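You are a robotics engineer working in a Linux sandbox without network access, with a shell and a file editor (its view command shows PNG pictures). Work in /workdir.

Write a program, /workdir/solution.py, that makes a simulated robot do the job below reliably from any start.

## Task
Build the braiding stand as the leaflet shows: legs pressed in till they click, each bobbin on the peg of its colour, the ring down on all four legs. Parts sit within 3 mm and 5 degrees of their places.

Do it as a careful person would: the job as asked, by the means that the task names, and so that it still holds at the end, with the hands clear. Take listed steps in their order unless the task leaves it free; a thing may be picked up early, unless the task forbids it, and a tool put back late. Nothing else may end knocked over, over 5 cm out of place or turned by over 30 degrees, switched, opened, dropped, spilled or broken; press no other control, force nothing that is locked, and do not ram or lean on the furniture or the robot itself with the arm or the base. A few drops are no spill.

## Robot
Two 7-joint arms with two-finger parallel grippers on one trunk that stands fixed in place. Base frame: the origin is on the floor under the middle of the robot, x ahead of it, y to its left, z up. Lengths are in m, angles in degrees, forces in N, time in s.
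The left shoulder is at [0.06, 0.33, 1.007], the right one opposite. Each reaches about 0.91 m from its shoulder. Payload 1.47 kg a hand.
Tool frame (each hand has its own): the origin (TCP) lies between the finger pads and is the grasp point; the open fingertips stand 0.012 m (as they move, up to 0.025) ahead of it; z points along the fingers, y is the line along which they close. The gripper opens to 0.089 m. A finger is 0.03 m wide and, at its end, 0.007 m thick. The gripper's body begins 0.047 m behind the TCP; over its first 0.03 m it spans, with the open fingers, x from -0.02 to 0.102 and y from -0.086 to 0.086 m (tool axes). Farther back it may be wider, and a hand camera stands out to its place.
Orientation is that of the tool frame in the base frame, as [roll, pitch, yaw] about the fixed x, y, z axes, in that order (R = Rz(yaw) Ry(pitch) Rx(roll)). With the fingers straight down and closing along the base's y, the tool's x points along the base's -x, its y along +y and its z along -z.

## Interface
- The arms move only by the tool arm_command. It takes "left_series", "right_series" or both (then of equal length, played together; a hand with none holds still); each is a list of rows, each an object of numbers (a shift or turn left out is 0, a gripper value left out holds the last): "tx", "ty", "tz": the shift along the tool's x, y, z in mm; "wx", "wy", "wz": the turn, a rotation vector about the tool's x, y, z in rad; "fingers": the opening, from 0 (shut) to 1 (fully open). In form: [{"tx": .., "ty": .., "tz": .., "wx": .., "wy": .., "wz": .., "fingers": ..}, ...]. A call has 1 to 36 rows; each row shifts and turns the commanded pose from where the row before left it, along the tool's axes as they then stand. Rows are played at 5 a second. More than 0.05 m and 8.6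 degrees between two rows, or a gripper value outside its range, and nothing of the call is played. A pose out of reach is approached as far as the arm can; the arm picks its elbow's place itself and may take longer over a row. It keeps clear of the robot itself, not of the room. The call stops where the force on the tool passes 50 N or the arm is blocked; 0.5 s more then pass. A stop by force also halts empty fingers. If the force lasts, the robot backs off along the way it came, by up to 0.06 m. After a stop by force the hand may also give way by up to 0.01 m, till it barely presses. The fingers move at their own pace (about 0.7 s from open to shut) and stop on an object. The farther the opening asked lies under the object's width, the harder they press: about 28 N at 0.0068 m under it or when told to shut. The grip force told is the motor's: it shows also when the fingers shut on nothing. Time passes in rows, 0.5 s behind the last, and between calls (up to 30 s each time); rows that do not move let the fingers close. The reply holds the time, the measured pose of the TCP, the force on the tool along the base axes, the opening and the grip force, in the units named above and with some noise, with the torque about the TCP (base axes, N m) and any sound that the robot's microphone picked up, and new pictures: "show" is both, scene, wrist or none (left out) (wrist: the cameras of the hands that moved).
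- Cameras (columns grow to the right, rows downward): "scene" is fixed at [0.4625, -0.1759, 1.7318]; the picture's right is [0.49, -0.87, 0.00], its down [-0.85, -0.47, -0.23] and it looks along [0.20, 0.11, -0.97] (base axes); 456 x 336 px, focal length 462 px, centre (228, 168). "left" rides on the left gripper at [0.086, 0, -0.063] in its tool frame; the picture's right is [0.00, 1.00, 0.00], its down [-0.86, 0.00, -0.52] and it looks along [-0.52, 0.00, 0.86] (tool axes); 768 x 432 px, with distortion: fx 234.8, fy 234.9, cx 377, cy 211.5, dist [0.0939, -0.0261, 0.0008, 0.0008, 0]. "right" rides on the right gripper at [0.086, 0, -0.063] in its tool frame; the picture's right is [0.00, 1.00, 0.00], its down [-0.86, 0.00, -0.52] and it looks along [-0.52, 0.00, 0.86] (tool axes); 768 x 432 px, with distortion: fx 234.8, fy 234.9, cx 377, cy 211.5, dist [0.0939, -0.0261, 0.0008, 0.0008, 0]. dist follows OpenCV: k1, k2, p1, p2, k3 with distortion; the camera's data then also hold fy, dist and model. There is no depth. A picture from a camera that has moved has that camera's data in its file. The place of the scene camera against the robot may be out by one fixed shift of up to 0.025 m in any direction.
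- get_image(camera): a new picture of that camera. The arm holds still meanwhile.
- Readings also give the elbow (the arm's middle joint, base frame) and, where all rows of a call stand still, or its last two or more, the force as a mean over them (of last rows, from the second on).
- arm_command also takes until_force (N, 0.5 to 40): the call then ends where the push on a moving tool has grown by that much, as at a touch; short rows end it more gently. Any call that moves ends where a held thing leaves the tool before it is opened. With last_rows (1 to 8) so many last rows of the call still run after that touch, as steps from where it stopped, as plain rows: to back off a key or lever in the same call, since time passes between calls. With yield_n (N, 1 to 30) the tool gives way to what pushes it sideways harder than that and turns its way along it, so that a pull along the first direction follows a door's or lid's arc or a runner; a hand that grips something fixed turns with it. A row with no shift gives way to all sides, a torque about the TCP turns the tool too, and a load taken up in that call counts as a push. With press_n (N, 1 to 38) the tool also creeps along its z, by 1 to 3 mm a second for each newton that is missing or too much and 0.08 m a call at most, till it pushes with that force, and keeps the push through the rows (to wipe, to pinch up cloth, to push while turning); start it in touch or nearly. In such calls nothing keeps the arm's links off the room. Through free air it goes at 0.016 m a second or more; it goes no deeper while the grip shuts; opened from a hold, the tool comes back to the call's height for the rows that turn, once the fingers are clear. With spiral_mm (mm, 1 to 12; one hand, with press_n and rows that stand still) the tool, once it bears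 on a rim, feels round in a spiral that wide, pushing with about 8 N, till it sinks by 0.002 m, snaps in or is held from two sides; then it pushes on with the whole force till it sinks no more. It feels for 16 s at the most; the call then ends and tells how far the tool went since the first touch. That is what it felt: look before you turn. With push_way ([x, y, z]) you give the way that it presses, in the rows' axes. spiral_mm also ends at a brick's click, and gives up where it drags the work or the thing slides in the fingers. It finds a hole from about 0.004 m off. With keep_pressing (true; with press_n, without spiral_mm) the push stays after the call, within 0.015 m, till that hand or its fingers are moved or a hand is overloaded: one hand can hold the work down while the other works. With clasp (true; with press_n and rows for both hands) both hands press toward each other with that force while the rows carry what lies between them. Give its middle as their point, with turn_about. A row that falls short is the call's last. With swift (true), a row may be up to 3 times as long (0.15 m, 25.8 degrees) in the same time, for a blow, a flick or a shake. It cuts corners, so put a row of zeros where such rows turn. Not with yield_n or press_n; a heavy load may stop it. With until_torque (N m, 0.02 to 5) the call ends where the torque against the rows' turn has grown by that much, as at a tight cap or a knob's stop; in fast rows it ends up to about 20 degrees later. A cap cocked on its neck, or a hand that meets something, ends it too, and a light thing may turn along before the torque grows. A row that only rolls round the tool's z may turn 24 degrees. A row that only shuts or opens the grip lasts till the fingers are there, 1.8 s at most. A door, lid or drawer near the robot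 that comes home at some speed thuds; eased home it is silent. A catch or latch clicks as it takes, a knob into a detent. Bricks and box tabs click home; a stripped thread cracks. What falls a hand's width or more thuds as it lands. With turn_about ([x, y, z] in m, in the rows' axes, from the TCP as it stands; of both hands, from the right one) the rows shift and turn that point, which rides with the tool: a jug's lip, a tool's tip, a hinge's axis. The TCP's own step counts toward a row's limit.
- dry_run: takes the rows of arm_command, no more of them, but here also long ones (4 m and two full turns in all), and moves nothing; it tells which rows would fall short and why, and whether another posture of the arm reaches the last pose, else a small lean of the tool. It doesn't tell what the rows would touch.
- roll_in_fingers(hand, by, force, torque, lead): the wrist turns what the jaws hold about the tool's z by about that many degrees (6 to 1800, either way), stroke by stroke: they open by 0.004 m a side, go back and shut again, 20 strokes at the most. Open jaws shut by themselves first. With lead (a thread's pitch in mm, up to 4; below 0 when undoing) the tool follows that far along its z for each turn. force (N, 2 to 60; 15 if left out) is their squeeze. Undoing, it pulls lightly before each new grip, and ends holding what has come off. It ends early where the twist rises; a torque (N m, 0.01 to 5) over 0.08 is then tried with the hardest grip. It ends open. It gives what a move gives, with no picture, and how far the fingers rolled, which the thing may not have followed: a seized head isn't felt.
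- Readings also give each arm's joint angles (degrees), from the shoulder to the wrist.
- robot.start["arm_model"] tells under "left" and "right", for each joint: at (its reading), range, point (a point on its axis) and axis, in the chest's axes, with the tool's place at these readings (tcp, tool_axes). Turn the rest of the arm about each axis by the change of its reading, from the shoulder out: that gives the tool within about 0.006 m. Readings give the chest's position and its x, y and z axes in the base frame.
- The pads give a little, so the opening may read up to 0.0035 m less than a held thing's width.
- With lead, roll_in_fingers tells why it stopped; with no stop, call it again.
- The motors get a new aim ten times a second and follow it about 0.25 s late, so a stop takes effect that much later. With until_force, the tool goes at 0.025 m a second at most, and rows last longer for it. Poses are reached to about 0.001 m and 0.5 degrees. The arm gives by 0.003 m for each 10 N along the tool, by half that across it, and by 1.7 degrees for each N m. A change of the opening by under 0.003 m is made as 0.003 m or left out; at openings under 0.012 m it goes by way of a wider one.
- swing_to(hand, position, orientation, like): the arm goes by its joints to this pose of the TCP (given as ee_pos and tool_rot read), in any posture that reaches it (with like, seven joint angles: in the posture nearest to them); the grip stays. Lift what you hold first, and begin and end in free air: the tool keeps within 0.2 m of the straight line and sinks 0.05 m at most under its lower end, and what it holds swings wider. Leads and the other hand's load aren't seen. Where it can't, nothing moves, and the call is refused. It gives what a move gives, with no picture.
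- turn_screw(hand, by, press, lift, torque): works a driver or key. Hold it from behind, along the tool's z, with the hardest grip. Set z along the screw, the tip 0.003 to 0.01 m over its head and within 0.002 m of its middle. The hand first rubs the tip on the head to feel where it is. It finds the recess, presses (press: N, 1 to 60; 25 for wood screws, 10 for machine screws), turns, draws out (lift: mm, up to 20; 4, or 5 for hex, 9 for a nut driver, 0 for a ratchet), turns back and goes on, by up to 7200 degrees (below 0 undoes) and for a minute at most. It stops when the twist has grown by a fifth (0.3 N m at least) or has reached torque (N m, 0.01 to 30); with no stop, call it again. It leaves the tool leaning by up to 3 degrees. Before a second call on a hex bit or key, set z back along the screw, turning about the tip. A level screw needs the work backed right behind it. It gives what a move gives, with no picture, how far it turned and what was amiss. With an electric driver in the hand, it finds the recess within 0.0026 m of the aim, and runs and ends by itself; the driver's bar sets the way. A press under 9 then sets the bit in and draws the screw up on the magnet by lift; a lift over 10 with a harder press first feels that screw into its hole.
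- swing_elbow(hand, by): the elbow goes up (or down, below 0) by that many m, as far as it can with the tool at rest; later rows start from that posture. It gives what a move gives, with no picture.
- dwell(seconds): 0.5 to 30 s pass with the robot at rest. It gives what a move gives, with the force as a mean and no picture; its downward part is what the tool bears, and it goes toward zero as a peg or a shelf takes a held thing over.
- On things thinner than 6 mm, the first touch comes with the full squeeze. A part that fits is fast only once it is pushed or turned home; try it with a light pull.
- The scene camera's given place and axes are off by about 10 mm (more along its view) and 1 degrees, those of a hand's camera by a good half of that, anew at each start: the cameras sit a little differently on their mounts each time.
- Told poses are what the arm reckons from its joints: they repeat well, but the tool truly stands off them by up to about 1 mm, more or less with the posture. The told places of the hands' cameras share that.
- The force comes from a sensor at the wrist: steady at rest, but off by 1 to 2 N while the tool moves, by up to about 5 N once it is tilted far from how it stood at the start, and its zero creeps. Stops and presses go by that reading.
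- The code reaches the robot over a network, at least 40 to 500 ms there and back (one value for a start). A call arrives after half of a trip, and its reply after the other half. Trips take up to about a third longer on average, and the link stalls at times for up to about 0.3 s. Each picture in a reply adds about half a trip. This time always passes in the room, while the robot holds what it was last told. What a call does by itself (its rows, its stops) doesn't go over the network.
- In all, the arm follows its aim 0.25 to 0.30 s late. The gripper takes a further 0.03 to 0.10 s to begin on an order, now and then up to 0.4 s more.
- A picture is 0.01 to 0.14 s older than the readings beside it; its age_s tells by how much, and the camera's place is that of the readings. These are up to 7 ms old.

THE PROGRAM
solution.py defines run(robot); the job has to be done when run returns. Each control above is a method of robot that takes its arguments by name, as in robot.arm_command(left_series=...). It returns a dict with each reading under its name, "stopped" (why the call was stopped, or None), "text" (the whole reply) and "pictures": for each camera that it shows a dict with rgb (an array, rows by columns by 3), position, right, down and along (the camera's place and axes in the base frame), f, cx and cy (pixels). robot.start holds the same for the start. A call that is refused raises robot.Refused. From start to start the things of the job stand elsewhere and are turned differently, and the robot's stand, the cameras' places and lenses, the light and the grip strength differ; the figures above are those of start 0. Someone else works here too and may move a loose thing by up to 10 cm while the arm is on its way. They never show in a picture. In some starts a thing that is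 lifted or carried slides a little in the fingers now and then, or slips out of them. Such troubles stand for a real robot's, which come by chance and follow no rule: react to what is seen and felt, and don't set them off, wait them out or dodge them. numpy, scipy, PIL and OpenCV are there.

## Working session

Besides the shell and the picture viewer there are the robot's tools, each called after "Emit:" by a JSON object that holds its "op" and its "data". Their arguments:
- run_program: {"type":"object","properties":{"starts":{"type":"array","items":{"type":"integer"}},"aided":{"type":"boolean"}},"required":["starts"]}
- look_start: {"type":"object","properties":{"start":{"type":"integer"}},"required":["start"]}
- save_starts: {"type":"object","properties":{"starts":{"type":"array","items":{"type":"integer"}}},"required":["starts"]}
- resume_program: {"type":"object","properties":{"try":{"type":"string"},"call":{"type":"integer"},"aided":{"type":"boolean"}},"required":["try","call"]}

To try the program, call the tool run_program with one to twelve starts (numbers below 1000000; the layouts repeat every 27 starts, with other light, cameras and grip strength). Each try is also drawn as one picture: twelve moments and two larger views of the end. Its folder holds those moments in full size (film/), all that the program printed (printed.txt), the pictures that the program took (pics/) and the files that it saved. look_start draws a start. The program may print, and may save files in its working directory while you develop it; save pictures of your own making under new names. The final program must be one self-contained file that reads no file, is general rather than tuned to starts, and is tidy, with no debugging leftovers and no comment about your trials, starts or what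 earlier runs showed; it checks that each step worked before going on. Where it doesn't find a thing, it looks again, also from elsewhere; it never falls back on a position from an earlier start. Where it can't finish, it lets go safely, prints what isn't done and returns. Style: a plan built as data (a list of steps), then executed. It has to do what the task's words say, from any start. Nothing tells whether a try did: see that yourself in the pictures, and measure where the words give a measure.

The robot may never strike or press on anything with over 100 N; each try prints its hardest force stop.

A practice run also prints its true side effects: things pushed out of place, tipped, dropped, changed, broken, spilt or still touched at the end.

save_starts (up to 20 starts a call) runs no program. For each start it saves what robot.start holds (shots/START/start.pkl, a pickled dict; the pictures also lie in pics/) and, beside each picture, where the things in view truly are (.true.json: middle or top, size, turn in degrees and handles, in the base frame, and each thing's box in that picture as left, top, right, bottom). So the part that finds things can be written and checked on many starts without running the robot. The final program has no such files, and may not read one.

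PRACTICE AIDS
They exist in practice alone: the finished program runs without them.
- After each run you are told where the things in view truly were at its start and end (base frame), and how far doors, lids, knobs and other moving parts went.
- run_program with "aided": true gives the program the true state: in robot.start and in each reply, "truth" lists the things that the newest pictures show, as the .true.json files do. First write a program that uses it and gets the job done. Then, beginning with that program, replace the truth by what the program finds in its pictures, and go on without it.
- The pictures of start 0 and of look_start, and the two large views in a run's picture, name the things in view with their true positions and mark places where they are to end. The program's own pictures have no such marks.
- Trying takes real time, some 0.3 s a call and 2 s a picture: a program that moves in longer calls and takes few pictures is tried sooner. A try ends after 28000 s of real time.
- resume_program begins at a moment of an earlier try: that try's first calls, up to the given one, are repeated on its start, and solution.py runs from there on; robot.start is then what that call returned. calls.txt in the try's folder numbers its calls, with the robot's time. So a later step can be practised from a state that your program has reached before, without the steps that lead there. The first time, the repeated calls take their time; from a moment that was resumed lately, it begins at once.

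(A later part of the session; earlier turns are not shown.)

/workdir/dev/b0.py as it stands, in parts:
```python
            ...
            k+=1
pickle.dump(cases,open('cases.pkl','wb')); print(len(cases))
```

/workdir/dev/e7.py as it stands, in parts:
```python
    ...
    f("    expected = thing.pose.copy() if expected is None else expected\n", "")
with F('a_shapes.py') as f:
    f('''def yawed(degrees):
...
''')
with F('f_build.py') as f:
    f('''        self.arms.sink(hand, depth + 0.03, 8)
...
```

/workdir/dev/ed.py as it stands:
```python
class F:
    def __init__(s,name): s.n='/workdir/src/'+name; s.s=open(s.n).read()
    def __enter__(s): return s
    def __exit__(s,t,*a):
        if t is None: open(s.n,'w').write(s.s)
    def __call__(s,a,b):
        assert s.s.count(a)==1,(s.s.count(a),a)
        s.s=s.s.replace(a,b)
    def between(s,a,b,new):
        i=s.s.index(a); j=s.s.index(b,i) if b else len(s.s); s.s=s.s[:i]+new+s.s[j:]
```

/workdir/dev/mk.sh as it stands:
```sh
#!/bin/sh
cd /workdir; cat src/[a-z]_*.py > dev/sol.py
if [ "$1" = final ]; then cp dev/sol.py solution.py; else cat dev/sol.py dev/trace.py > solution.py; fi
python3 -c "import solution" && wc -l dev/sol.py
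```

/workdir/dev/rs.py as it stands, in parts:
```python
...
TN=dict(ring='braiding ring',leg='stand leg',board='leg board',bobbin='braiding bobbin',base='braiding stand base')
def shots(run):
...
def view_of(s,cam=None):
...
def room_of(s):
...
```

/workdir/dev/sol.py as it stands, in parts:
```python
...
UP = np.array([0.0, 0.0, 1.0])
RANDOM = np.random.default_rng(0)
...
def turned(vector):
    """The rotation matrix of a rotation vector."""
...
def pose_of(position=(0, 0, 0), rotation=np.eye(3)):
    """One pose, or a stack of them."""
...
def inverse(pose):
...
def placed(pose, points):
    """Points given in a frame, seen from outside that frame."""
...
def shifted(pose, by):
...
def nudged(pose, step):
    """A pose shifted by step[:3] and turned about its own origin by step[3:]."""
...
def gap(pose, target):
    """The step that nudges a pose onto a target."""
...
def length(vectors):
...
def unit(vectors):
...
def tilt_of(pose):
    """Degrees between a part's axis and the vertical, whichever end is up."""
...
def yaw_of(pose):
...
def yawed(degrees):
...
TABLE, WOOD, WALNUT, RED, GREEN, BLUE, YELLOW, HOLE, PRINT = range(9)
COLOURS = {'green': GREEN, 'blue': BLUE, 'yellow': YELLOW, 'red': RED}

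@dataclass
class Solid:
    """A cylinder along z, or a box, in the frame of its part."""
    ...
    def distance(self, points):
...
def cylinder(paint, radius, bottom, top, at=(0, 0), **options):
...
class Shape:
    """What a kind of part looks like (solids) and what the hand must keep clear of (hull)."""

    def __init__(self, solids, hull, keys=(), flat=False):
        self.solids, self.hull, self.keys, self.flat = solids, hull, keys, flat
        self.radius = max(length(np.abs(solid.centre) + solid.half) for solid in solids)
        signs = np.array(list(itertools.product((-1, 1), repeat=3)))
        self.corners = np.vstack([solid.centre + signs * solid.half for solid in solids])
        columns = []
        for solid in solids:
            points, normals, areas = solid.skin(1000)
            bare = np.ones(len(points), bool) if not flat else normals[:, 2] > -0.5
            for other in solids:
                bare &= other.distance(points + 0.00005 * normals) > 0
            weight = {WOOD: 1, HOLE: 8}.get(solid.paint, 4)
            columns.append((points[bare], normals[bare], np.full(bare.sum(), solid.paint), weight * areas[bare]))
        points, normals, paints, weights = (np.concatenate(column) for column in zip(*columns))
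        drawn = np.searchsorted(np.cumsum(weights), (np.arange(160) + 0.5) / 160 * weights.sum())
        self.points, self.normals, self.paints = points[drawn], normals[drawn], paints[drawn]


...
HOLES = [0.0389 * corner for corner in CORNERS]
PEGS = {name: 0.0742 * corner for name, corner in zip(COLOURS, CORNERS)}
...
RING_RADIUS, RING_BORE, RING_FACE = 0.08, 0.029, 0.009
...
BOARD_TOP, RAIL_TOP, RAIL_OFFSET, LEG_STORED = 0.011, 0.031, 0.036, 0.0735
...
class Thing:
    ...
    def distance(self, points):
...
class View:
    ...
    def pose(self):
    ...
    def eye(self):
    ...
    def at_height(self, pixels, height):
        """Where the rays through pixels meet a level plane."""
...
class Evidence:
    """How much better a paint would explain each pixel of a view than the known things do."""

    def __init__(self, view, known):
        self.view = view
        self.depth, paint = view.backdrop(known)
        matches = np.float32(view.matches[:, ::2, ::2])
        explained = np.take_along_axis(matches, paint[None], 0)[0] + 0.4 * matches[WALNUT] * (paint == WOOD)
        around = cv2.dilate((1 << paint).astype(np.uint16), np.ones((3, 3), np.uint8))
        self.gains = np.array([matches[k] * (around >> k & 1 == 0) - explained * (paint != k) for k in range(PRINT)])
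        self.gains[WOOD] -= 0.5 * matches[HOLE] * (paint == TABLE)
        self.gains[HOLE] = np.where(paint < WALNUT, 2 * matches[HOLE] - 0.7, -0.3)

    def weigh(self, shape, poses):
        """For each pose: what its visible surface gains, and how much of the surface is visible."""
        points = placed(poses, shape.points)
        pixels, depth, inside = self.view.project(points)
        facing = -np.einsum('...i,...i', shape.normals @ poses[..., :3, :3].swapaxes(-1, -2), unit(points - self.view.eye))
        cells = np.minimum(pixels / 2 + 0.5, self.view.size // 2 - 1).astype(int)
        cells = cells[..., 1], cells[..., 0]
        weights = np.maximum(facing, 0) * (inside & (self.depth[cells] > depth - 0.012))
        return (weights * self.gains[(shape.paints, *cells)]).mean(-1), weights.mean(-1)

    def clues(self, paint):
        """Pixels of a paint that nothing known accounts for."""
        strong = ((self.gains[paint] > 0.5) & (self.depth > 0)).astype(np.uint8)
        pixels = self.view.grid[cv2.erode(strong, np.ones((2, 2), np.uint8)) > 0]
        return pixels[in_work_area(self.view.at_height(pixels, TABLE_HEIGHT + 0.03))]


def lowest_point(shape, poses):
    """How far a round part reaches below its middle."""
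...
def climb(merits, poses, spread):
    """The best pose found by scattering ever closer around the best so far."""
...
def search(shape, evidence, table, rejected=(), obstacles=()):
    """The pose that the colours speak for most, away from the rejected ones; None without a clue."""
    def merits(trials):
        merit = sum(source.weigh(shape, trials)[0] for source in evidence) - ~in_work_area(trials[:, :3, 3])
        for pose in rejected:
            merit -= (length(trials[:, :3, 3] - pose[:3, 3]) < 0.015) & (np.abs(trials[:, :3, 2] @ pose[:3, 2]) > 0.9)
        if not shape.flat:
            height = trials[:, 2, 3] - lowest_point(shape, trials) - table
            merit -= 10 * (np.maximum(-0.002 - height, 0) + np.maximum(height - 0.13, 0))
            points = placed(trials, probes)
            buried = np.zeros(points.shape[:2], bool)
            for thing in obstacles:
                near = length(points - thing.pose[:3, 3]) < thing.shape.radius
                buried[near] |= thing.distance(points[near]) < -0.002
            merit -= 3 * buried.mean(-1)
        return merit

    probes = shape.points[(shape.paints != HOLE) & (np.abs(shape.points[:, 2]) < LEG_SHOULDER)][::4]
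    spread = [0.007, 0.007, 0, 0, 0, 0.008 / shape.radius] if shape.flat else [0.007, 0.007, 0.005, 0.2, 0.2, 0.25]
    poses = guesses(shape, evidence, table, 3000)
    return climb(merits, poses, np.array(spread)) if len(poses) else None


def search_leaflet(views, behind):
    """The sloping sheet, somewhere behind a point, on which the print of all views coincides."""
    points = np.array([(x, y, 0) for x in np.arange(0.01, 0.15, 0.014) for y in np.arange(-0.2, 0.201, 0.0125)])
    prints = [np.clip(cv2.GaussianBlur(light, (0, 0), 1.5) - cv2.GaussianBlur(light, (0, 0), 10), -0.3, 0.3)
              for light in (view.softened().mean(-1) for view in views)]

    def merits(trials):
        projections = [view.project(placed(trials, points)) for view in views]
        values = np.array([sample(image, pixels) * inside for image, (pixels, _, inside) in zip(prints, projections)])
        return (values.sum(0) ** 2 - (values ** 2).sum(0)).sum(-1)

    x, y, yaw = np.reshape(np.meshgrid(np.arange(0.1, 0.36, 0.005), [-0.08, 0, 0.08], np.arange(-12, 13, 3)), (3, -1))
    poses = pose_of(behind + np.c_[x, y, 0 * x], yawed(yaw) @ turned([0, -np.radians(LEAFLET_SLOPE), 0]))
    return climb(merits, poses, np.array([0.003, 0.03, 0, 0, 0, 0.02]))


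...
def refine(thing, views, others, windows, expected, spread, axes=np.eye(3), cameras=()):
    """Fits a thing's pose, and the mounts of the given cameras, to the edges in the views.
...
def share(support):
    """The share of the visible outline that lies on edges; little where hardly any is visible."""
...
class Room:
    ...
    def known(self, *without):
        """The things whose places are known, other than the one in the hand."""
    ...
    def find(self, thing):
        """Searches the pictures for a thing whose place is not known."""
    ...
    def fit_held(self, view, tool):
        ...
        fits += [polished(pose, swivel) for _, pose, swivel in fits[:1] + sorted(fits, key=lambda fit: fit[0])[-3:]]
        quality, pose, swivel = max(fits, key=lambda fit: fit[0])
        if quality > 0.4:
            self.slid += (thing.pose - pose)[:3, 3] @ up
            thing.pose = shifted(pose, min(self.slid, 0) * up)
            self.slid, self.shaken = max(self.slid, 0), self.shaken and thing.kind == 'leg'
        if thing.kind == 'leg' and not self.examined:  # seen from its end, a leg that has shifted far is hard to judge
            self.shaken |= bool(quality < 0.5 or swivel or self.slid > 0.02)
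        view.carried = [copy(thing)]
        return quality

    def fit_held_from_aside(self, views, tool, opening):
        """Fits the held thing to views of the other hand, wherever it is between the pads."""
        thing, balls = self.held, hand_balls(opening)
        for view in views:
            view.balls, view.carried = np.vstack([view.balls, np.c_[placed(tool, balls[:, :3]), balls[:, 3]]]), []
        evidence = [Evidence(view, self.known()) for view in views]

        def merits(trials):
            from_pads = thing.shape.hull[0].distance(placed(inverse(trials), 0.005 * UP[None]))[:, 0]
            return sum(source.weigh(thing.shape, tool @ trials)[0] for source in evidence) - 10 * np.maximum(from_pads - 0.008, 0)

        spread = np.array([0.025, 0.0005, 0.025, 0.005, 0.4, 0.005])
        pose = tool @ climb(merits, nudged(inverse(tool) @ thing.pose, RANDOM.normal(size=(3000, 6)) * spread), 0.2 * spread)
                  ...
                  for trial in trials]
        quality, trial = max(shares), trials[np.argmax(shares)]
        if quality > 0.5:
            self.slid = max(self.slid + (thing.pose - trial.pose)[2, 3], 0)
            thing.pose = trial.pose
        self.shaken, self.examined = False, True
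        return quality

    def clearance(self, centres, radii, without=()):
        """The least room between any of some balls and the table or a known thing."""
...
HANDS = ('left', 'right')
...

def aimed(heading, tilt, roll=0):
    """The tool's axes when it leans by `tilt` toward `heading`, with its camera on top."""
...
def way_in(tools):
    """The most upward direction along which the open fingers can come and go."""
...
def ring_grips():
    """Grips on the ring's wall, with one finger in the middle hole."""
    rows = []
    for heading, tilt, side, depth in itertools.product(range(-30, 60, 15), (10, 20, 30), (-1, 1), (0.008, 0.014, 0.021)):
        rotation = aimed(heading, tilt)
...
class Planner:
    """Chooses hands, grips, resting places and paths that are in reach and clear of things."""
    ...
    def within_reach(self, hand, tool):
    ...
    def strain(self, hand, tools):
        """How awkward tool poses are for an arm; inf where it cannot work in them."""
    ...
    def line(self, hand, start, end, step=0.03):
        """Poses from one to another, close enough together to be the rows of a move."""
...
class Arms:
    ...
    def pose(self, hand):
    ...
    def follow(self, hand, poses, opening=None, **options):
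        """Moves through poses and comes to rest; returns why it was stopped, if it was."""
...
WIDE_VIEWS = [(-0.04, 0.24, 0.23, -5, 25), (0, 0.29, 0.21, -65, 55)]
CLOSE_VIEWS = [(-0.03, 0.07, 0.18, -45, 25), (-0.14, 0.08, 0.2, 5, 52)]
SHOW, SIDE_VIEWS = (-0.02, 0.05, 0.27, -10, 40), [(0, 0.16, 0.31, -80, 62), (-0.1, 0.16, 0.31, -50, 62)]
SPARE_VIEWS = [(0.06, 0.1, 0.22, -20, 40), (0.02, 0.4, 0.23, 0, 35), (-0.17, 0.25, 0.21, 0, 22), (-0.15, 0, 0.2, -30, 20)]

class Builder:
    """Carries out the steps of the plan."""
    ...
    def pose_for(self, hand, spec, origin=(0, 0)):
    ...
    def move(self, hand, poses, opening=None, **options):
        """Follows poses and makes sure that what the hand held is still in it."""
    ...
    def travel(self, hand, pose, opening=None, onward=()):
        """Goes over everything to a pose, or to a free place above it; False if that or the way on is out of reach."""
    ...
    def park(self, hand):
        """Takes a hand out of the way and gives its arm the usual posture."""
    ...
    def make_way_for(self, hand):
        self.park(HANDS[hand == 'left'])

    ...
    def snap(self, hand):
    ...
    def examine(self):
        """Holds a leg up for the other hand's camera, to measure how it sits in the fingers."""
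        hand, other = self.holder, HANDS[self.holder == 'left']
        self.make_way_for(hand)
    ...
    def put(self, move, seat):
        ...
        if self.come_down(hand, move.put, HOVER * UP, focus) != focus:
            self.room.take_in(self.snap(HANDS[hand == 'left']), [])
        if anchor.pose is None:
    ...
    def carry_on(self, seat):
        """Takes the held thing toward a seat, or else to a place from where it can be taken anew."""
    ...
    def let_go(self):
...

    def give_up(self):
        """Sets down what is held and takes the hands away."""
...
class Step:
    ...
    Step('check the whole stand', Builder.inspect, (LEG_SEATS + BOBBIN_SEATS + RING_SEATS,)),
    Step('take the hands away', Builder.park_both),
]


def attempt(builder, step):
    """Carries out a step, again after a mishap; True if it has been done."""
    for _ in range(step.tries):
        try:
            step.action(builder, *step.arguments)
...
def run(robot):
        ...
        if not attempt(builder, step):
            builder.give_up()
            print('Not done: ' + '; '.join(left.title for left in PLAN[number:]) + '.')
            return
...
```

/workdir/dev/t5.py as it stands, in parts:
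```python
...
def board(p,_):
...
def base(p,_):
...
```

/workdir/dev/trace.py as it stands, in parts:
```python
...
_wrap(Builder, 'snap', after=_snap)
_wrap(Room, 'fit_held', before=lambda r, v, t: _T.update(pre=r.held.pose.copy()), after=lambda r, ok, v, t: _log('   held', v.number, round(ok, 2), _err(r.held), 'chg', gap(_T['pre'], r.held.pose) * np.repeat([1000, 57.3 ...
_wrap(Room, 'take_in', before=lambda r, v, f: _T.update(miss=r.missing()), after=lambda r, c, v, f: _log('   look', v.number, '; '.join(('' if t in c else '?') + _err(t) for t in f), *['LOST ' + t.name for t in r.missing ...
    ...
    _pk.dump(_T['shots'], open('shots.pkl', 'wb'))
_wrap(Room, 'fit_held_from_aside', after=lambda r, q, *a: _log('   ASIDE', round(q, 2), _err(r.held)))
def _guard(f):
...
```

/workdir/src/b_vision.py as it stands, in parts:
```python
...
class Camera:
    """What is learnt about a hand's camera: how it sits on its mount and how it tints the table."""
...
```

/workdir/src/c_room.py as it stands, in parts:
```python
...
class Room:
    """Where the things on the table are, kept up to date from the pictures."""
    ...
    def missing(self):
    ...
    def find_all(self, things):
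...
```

```bash
cd /workdir/dev; python3 - <<'E'
from ed import F
with F('b_vision.py') as f:
    f.between('def guesses(shape','def climb(','''def resting_poses(shape, table, count):
    """Random poses over the origin in which a shape might stand, lie or lean on the table or on a flat thing."""
    tilts = RANDOM.choice([0, 0, np.pi / 2, 0.4, 0.8, 1.2], count) * (not shape.flat)
    spins = yawed(RANDOM.uniform(0, 360, (2, count)).ravel()).reshape(2, count, 3, 3)
    poses = pose_of((0, 0, table), spins[0] @ turned(np.outer(tilts, [0, 1, 0])) @ spins[1])
    if not shape.flat:
        poses[:, 2, 3] += lowest_point(shape, poses) + RANDOM.choice([0, 0, BOARD_TOP, 0.026], count)
    return poses


def guesses(shape, evidence, table, count):
    """Resting poses that put some point of a shape on an unexplained pixel of that point's paint."""
    batches = []
    for source, paint in itertools.product(evidence, shape.keys):
        clues = source.clues(paint)
        if len(clues):
            poses = resting_poses(shape, table, count)
            points = placed(poses, RANDOM.choice(shape.points[shape.paints == paint], (count, 1)))[:, 0]
            batches.append(shifted(poses, source.view.at_height(RANDOM.choice(clues, count), points[:, 2]) - points))
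    return RANDOM.permutation(np.concatenate(batches))[:count] if batches else np.empty((0, 4, 4))


''')
    f("rejected=(), obstacles=()):","rejected=(), obstacles=(), near=None):")
    f("thing.distance(points[near]) < -0.002","thing.distance(points[close]) < -0.003")
    f("near = length(points - thing.pose","close = length(points - thing.pose")
    f("buried[near]","buried[close]")
    f('''    poses = guesses(shape, evidence, table, 3000)
''','''    poses = guesses(shape, evidence, table, 3000)
    if near is not None and len(poses):
        scatter = near[:3, 3] + RANDOM.normal(size=(len(poses), 3)) * 0.035
        poses = np.concatenate([poses, shifted(resting_poses(shape, table, len(poses)), scatter * [1, 1, 0])])
''')
with F('c_room.py') as f:
    f("rejected, self.known(thing))","rejected, self.known(thing), thing.last_pose)")
E
./mk.sh
cat > b1.py <<'E'
from rs import *
import sol,time
from multiprocessing import Pool
src=open('sol.py').read(); i=src.index('def resting_poses(shape'); j=src.index('def search_leaflet'); base=src[i:j]
exec(open('b1v.py').read())
cases=[c for c in pickle.load(open('cases.pkl','rb')) if pick(c)]
def one(c):
    S=shots(c['run']); k=c['k']; n=2; res={v:'' for v in variants}; V=[]
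    if S[k-1]['held'] is None: k-=1
    for j in range(k,min(k+4,c['k1']+1,len(S))):
        if S[j]['held'] is not None: break
        V.append(view_of(S[j]))
        if len(V)<2: continue
        for name,code in variants.items():
            ns=dict(vars(sol)); exec(code,ns); sol.search=ns['search']
            r=room_of(S[j]); t=r.loose[c['i']]
            if r.base.pose is None: r=room_of(S[c['k']])
            r.board.riders={}; r.base.riders={}; t.pose=None; r.views=list(V)
            t.last_pose=shifted(c['last'] if c['i']>1 else pose_of((*c['pose'][:2,3],0.92)),np.r_[0.015,0.015,0.03])
            for rep in range(REP):
                t.pose=None; ok=r.find(t)
                res[name]+='-' if not ok else '+' if length(t.pose[:3,3]-c['pose'][:3,3])<0.005 else 'X'
    return res
t0=time.time()
with Pool(2) as p: R=p.map(one,cases,1)
for v in variants:
    print(v,' '.join(r[v] for r in R),{ch:sum(r[v].count(ch) for r in R) for ch in '+-X'})
print(time.time()-t0)
E
cat > b1v.py <<'E'
REP=2
pick=lambda c:c['i']==1
variants={'near':base,
 'nonear':base.replace("if near is not None and len(poses)","if False"),
 'near.12':base.replace("0.2, 0.2, 0.25]","0.12, 0.12, 0.2]"),
}
E
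OMP_NUM_THREADS=1 OPENBLAS_NUM_THREADS=1 python3 b1.py
```

```text
1920 dev/sol.py
near ++++ -+++++ --++++ ++++ ++++ --++++ ---+ ++++++ ++++++ +-+- {'+': 40, '-': 10, 'X': 0}
nonear ++++ --++++ --++++ ++++ ++++ --++++ +-++ ++-++- -+++++ --++ {'+': 38, '-': 12, 'X': 0}
near.12 ++++ --+-++ ---+++ ++++ ++++ --++++ --+- ++++++ ++++++ --++ {'+': 37, '-': 13, 'X': 0}
177.74523878097534
```

```bash
cd /workdir/dev; cat > b1v.py <<'E'
REP=1
pick=lambda c:c['i']>1
nonear=base.replace("if near is not None and len(poses)","if False")
variants={'near':base,
 'nonear':nonear,
 'old':nonear.replace("0.2, 0.2, 0.25]","0.0056/shape.radius,0.0056/shape.radius,0.008/shape.radius]").replace("merit -= 3 * buried","merit -= 0 * buried"),
}
E
OMP_NUM_THREADS=1 OPENBLAS_NUM_THREADS=1 python3 b1.py
```

```text
near  +++ ++ +++ +++ +++ ++ ++ ++ ++ ++ +X ++ ++ --+ ++ +++ +X +++ ++ ++ ++  ++ +++ +++ -+ ++ ++ ++ +- ++  ++  ++ +++ ++ ++ +++ {'+': 77, '-': 4, 'X': 2}
nonear  --+ ++ +++ +++ +++ ++ ++ ++ ++ ++ ++ ++ ++ --+ ++ +++ ++ +++ ++ ++ ++  ++ +++ +++ -+ ++ ++ ++ XX ++  ++  ++ +++ ++ ++ +++ {'+': 76, '-': 5, 'X': 2}
old  --+ ++ +++ +++ +++ ++ ++ ++ ++ ++ ++ ++ ++ -++ ++ +++ ++ +++ ++ ++ ++  ++ +++ +++ ++ ++ ++ ++ -- ++  ++  ++ +++ ++ ++ +++ {'+': 78, '-': 5, 'X': 0}
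174.3551676273346
```

```bash
cd /workdir/dev; python3 - <<'E'
from ed import F
with F('b_vision.py') as f:
    f("rejected=(), obstacles=(), near=None):","rejected=(), obstacles=()):")
    f.between("    if near is not None and len(poses):","    return climb(merits, poses, np.array(spread))","")
    f("close = length(points - thing.pose","near = length(points - thing.pose")
    f("buried[close] |= thing.distance(points[close])","buried[near] |= thing.distance(points[near])")
with F('c_room.py') as f:
    f("rejected, self.known(thing), thing.last_pose)","rejected, self.known(thing))")
E
./mk.sh
cat > b2.py <<'E'
from rs import *
import time
from multiprocessing import Pool
def one(run):
    S=shots(run); s=S[10]; cams={}
    for x in S[10:]: cams.setdefault(x['hand'],Camera(*x['cam']))
    if len(cams)<2: return None
    r=Room(); r.table=s['table']; r.base.pose=s['state'][0][1]; r.leaflet.pose=s['state'][-1][1]
    r.views=[view_of(x,cams[x['hand']]) for x in S[2:10]]
    t=time.time(); r.find_all(r.missing()); bad=[]
    T=[x for q in S[2:10] for x in q['truth'] or []]
    for th in r.loose[1:]:
        if th.pose is None: bad.append(th.name+' MISSING'); continue
        c=[x for x in T if x['name']==TN[th.kind]]
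        if not c: continue
        x=min(c,key=lambda x:length((x['centre']-th.pose[:3,3])[:2])); d=(th.pose[:3,3]-x['centre'])*1000
        if th.shape.flat: d[2]=0
        if length(d)>3.5 or abs(tilt_of(th.pose)-min(x['tilt'],180-x['tilt']))>5 or (th.kind=='ring' and abs((yaw_of(th.pose)-x['yaw']+45)%90-45)>3): bad.append('%s %s t%.0f/%d'%(th.name,d.round(1),tilt_of(th.pose),x['tilt']))
    return run,round(time.time()-t),bad
runs=[d.split('/')[-2] for d in sorted(glob.glob('/workdir/runs/0[23]*/shots.pkl')) if d.split('/')[-2]>='022']
with Pool(2) as p: R=[x for x in p.map(one,runs,1) if x]
print(len(R),np.mean([x[1] for x in R]))
for x in R:
    if x[2]: print(x)
E
OMP_NUM_THREADS=1 OPENBLAS_NUM_THREADS=1 timeout 570 python3 b2.py
```

```text
1917 dev/sol.py
55 11.636363636363637
('024_start15', 12, ['leg [-3.1  1.2  1.2] t0/0', 'yellow bobbin [-2.5  2.4  0.7] t0/0'])
```

```bash
cd /workdir/dev; python3 -m pyflakes sol.py 2>&1 | head; python3 - <<'E'
import ast,re,collections
s=open('sol.py').read(); t=ast.parse(s)
words=collections.Counter(re.findall(r'[A-Za-z_]\w*',s))
names=set()
for n in ast.walk(t):
    if isinstance(n,(ast.FunctionDef,ast.ClassDef)): names.add(n.name)
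    if isinstance(n,ast.Name) and isinstance(n.ctx,ast.Store): names.add(n.id)
    if isinstance(n,ast.Attribute) and isinstance(n.ctx,ast.Store): names.add(n.attr)
print('once:',[n for n in names if words[n]<2])
for f in ast.walk(t):
    if isinstance(f,ast.FunctionDef):
        loads={n.id for n in ast.walk(f) if isinstance(n,ast.Name) and isinstance(n.ctx,ast.Load)}
        st={n.id for n in ast.walk(f) if isinstance(n,ast.Name) and isinstance(n.ctx,ast.Store)}|{a.arg for a in f.args.args}
        u=st-loads-{'_','self'}
        if u: print(f.name,u)
L=s.split('\n'); print([(k,sum(len(l)>k for l in L)) for k in (100,110,120,125,130)])
for i,l in enumerate(L):
    if len(l)>120: print(i+1,len(l),l)
E
```

```text
python3.13: No module named pyflakes
once: ['run']
[(100, 160), (110, 75), (120, 19), (125, 7), (130, 3)]
286 122     return Shape([rim, faces, *holes], [cylinder(WOOD, RING_RADIUS, -RING_FACE, RING_FACE, bore=RING_BORE)], (WOOD, HOLE))
332 121             balls += [(x, side * (half + radius), out + z, radius) for x in np.linspace(radius - 15.8, 15.8 - radius, 4)]
504 123         facing = -np.einsum('...i,...i', shape.normals @ poses[..., :3, :3].swapaxes(-1, -2), unit(points - self.view.eye))
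671 128             pull = firmness @ np.concatenate([gap(thing.pose, expected)] + [gap(camera.mount, np.eye(4)) for camera in cameras])
952 130             return sum(source.weigh(thing.shape, tool @ trials)[0] for source in evidence) - 10 * np.maximum(from_pads - 0.008, 0)
955 125         pose = tool @ climb(merits, nudged(inverse(tool) @ thing.pose, RANDOM.normal(size=(3000, 6)) * spread), 0.2 * spread)
957 131         shares = [share(refine(trial, views, self.known(), (5, 3, 2), trial.pose, spread * [0.2, 1, 0.2, 1, 0.2, 1], tool[:3, :3]))
1047 122     for heading, tilt, side, depth in itertools.product(range(-30, 60, 15), (10, 20, 30), (-1, 1), (0.008, 0.014, 0.021)):
1118 126         cost = ((tilt - 32) / 35) ** 2 + (roll / 20) ** 2 + (swing / 70) ** 2 + 2 * np.maximum((stretch - 0.6) / 0.04, 0) ** 2
1162 125         spots = [(x, y, z) for x in (-0.058, 0, 0.058) for y, z in ((-0.04, BOARD_TOP), (RAIL_OFFSET, RAIL_TOP), (0.125, 0))]
1249 122             room = np.array([self.room.clearance(placed(poses, balls[:, :3]) + lift * UP, balls[:, 3]) for lift in lifts])
1403 125 LEG_SEATS = [Seat(f'the leg by the {name} peg', 'leg', pose_of((*at, LEG_SEAT)), 0.0155) for name, at in zip(COLOURS, HOLES)]
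1404 124 BOBBIN_SEATS = [Seat(f'the {name} bobbin', 'bobbin', pose_of((*at, BOBBIN_SEAT)), 0.022, name) for name, at in PEGS.items()]
1414 122 SPARE_VIEWS = [(0.06, 0.1, 0.22, -20, 40), (0.02, 0.4, 0.23, 0, 35), (-0.17, 0.25, 0.21, 0, 22), (-0.15, 0, 0.2, -30, 20)]
1535 131         self.move(hand, [self.planner.within_reach(hand, shifted(tool, way * way_in(tool))) for way in (0.006, 0.02, 0.045, 0.07)])
1573 123         return self.travel(hand, self.pose_for(hand, spec, self.middle), None if hand == self.holder else self.arms.WIDEST)
1616 139             stations = [(hand, None) for hand in HANDS if hand != self.holder] + [(self.holder, spec) for spec in WIDE_VIEWS + SPARE_VIEWS]
1619 126             stations = [(hand, spec) for specs in (CLOSE_VIEWS + WIDE_VIEWS, SPARE_VIEWS) for hand in hands for spec in specs]
1634 121         """The best next move for any of some things, and that thing; tool poses that have failed are the last choice."""
```

```bash
cd /workdir/dev; python3 - <<'E'
from ed import F
with F('a_shapes.py') as f:
    f('''    return Shape([rim, faces, *holes], [cylinder(WOOD, RING_RADIUS, -RING_FACE, RING_FACE, bore=RING_BORE)], (WOOD, HOLE))''',
      '''    hull = cylinder(WOOD, RING_RADIUS, -RING_FACE, RING_FACE, bore=RING_BORE)
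    return Shape([rim, faces, *holes], [hull], (WOOD, HOLE))''')
    f('''            balls += [(x, side * (half + radius), out + z, radius) for x in np.linspace(radius - 15.8, 15.8 - radius, 4)]''',
      '''            across = np.linspace(radius - 15.8, 15.8 - radius, 4)
            balls += [(x, side * (half + radius), out + z, radius) for x in across]''')
    f('''    """What a kind of part looks like (solids) and what the hand must keep clear of (hull)."""
''','''    """What a kind of part looks like (solids) and what the hand must keep clear of (hull).

    `keys` are the paints by which it is searched for; a `flat` shape always lies level on the table.
    """
''')
with F('b_vision.py') as f:
    f('''        facing = -np.einsum('...i,...i', shape.normals @ poses[..., :3, :3].swapaxes(-1, -2), unit(points - self.view.eye))''',
      '''        normals = shape.normals @ poses[..., :3, :3].swapaxes(-1, -2)
        facing = np.einsum('...i,...i', normals, unit(self.view.eye - points))''')
    f('''            pull = firmness @ np.concatenate([gap(thing.pose, expected)] + [gap(camera.mount, np.eye(4)) for camera in cameras])''',
      '''            offsets = [gap(thing.pose, expected)] + [gap(camera.mount, np.eye(4)) for camera in cameras]
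            pull = firmness @ np.concatenate(offsets)''')
    f('''    """The pose that the colours speak for most, away from the rejected ones; None without a clue."""''',
      '''    """The pose that the colours speak for most, away from rejected ones and obstacles; None without a clue."""''')
with F('c_room.py') as f:
    f('''            return sum(source.weigh(thing.shape, tool @ trials)[0] for source in evidence) - 10 * np.maximum(from_pads - 0.008, 0)
''','''            gain = sum(source.weigh(thing.shape, tool @ trials)[0] for source in evidence)
            return gain - 10 * np.maximum(from_pads - 0.008, 0)
''')
    f.between('''        pose = tool @ climb(merits, nudged(''','''        quality, trial = max(shares)''','''        scatter = nudged(inverse(tool) @ thing.pose, RANDOM.normal(size=(3000, 6)) * spread)
        pose = tool @ climb(merits, scatter, 0.2 * spread)
        trials = [thing.at(shifted(pose, slide * pose[:3, 2])) for slide in np.linspace(-0.018, 0.018, 7)]
        leeway = spread * [0.2, 1, 0.2, 1, 0.2, 1]
        shares = [share(refine(trial, views, self.known(), (5, 3, 2), trial.pose, leeway, tool[:3, :3]))
                  for trial in trials]
''')
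    f('''        view.carried = [copy(thing)]
        return quality
''','''        view.carried = [copy(thing)]
''')
    f('''        self.shaken, self.examined = False, True
        return quality
''','''        self.shaken, self.examined = False, True
''')
with F('d_plan.py') as f:
    f('''    rows = []
    for heading, tilt, side, depth in itertools.product(range(-30, 60, 15), (10, 20, 30), (-1, 1), (0.008, 0.014, 0.021)):''',
      '''    rows, depths = [], (0.008, 0.014, 0.021)
    for heading, tilt, side, depth in itertools.product(range(-30, 60, 15), (10, 20, 30), (-1, 1), depths):''')
    f('''        cost = ((tilt - 32) / 35) ** 2 + (roll / 20) ** 2 + (swing / 70) ** 2 + 2 * np.maximum((stretch - 0.6) / 0.04, 0) ** 2''',
      '''        cost = ((tilt - 32) / 35) ** 2 + (roll / 20) ** 2 + (swing / 70) ** 2
        cost += 2 * np.maximum((stretch - 0.6) / 0.04, 0) ** 2''')
    f('''        spots = [(x, y, z) for x in (-0.058, 0, 0.058) for y, z in ((-0.04, BOARD_TOP), (RAIL_OFFSET, RAIL_TOP), (0.125, 0))]''',
      '''        lanes = ((-0.04, BOARD_TOP), (RAIL_OFFSET, RAIL_TOP), (0.125, 0))
        spots = [(x, y, z) for x in (-0.058, 0, 0.058) for y, z in lanes]''')
    f('''            room = np.array([self.room.clearance(placed(poses, balls[:, :3]) + lift * UP, balls[:, 3]) for lift in lifts])''',
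      '''            centres = placed(poses, balls[:, :3])
            room = np.array([self.room.clearance(centres + lift * UP, balls[:, 3]) for lift in lifts])''')
with F('f_build.py') as f:
    f('''0.0155) for name, at in zip(COLOURS, HOLES)]''','''0.0155)
             for name, at in zip(COLOURS, HOLES)]''')
    f('''0.022, name) for name, at in PEGS.items()]''','''0.022, name)
                for name, at in PEGS.items()]''')
    f('''(0.02, 0.4, 0.23, 0, 35), (-0.17''','''(0.02, 0.4, 0.23, 0, 35),
               (-0.17''')
    f('''SHOW, SIDE_VIEWS = (-0.02, 0.05, 0.27, -10, 40), [(0, 0.16, 0.31, -80, 62), (-0.1, 0.16, 0.31, -50, 62)]
''','')
    f('''(-0.15, 0, 0.2, -30, 20)]
''','''(-0.15, 0, 0.2, -30, 20)]
SHOW = (-0.02, 0.05, 0.27, -10, 40)  # where a part is held up for the other hand to see
SIDE_VIEWS = [(0, 0.16, 0.31, -80, 62), (-0.1, 0.16, 0.31, -50, 62)]
''')
    f('''        self.move(hand, [self.planner.within_reach(hand, shifted(tool, way * way_in(tool))) for way in (0.006, 0.02, 0.045, 0.07)])''',
      '''        poses = [shifted(tool, way * way_in(tool)) for way in (0.006, 0.02, 0.045, 0.07)]
        self.move(hand, [self.planner.within_reach(hand, pose) for pose in poses])''')
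    f('''        return self.travel(hand, self.pose_for(hand, spec, self.middle), None if hand == self.holder else self.arms.WIDEST)''',
      '''        opening = None if hand == self.holder else self.arms.WIDEST
        return self.travel(hand, self.pose_for(hand, spec, self.middle), opening)''')
    f('''            stations = [(hand, None) for hand in HANDS if hand != self.holder] + [(self.holder, spec) for spec in WIDE_VIEWS + SPARE_VIEWS]''',
      '''            stations = [(other_than(self.holder), None)] + [(self.holder, spec) for spec in WIDE_VIEWS + SPARE_VIEWS]''')
    f('''            stations = [(hand, spec) for specs in (CLOSE_VIEWS + WIDE_VIEWS, SPARE_VIEWS) for hand in hands for spec in specs]''',
      '''            stations = [(hand, spec) for specs in (CLOSE_VIEWS + WIDE_VIEWS, SPARE_VIEWS)
                        for hand in hands for spec in specs]''')
    f('''"""The best next move for any of some things, and that thing; tool poses that have failed are the last choice."""''',
      '''"""The best next move for any of some things, and that thing. Tool poses that have failed come last."""''')
    f("self.park(HANDS[hand == 'left'])","self.park(other_than(hand))")
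    f("HANDS[self.holder == 'left']","other_than(self.holder)")
    f("self.snap(HANDS[hand == 'left'])","self.snap(other_than(hand))")
    f.between("    def give_up(self):","@dataclass\nclass Step",'''    def set_down(self):
        """Brings what is held to a resting place."""
        for _ in range(3):
            if self.holder:
                self.carry_on(None)

    def lower_and_let_go(self):
        """Lowers what is still held till it touches something, and lets go of it there."""
        if self.holder:
            here = self.arms.pose(self.holder)
            self.arms.follow(self.holder, self.planner.line(self.holder, here, shifted(here, -0.3 * UP)), until_force=4)
            self.let_go()


''')
    f('''    Step('take the hands away', Builder.park_both),
]
''','''    Step('take the hands away', Builder.park_both),
]
CLEARING_UP = [
    Step('set down what is held', Builder.set_down, tries=3),
    Step('let go', Builder.lower_and_let_go, tries=1),
    Step('take the hands away', Builder.park_both, tries=3),
]
''')
    f('''            builder.give_up()
''','''            for last_step in CLEARING_UP:
                attempt(builder, last_step)
''')
with F('d_plan.py') as f:
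    f('''def aimed(heading''','''def other_than(hand):
    return 'right' if hand == 'left' else 'left'


def aimed(heading''')
with F('b_vision.py') as f:
    f('''    """How much better a paint would explain''','''    """How much better a paint would explain''')
E
sed -i "s/_log('   held', v.number, round(ok, 2), /_log('   held', v.number, r.shaken, /; s/_log('   ASIDE', round(q, 2), /_log('   ASIDE', /" trace.py
./mk.sh; awk 'length>120' sol.py; python3 -c "
from sol import *
import numpy as np
r=Room(); P=Planner(r,{'left':np.array([0.06,0.33,1.007]),'right':np.array([0.06,-0.33,1.007])})
print(P.strain('left',pose_of((0.6,0.2,0.8),aimed(0,30))))"; grep -n "def offsets\|offsets" ../src/b_vision.py | head
```

```text
1943 dev/sol.py
0.04065702196853721
91:            offsets, way = tints - np.float32(tint), unit(np.float32(tint))
92:            squares = (offsets ** 2).sum(-1) - (paint >= RED) * 0.8 * np.maximum(offsets @ way, 0) ** 2
315:    offsets = steps[6:-6][best] + 0.25 * np.clip((before - after) / (before - 2 * peak + after - 1e-6), -1, 1)
316:    return points, normals, pixels + offsets[:, None] * normals, np.minimum(rating / 0.4, 1)
333:            offsets = [gap(thing.pose, expected)] + [gap(camera.mount, np.eye(4)) for camera in cameras]
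334:            pull = firmness @ np.concatenate(offsets)
```

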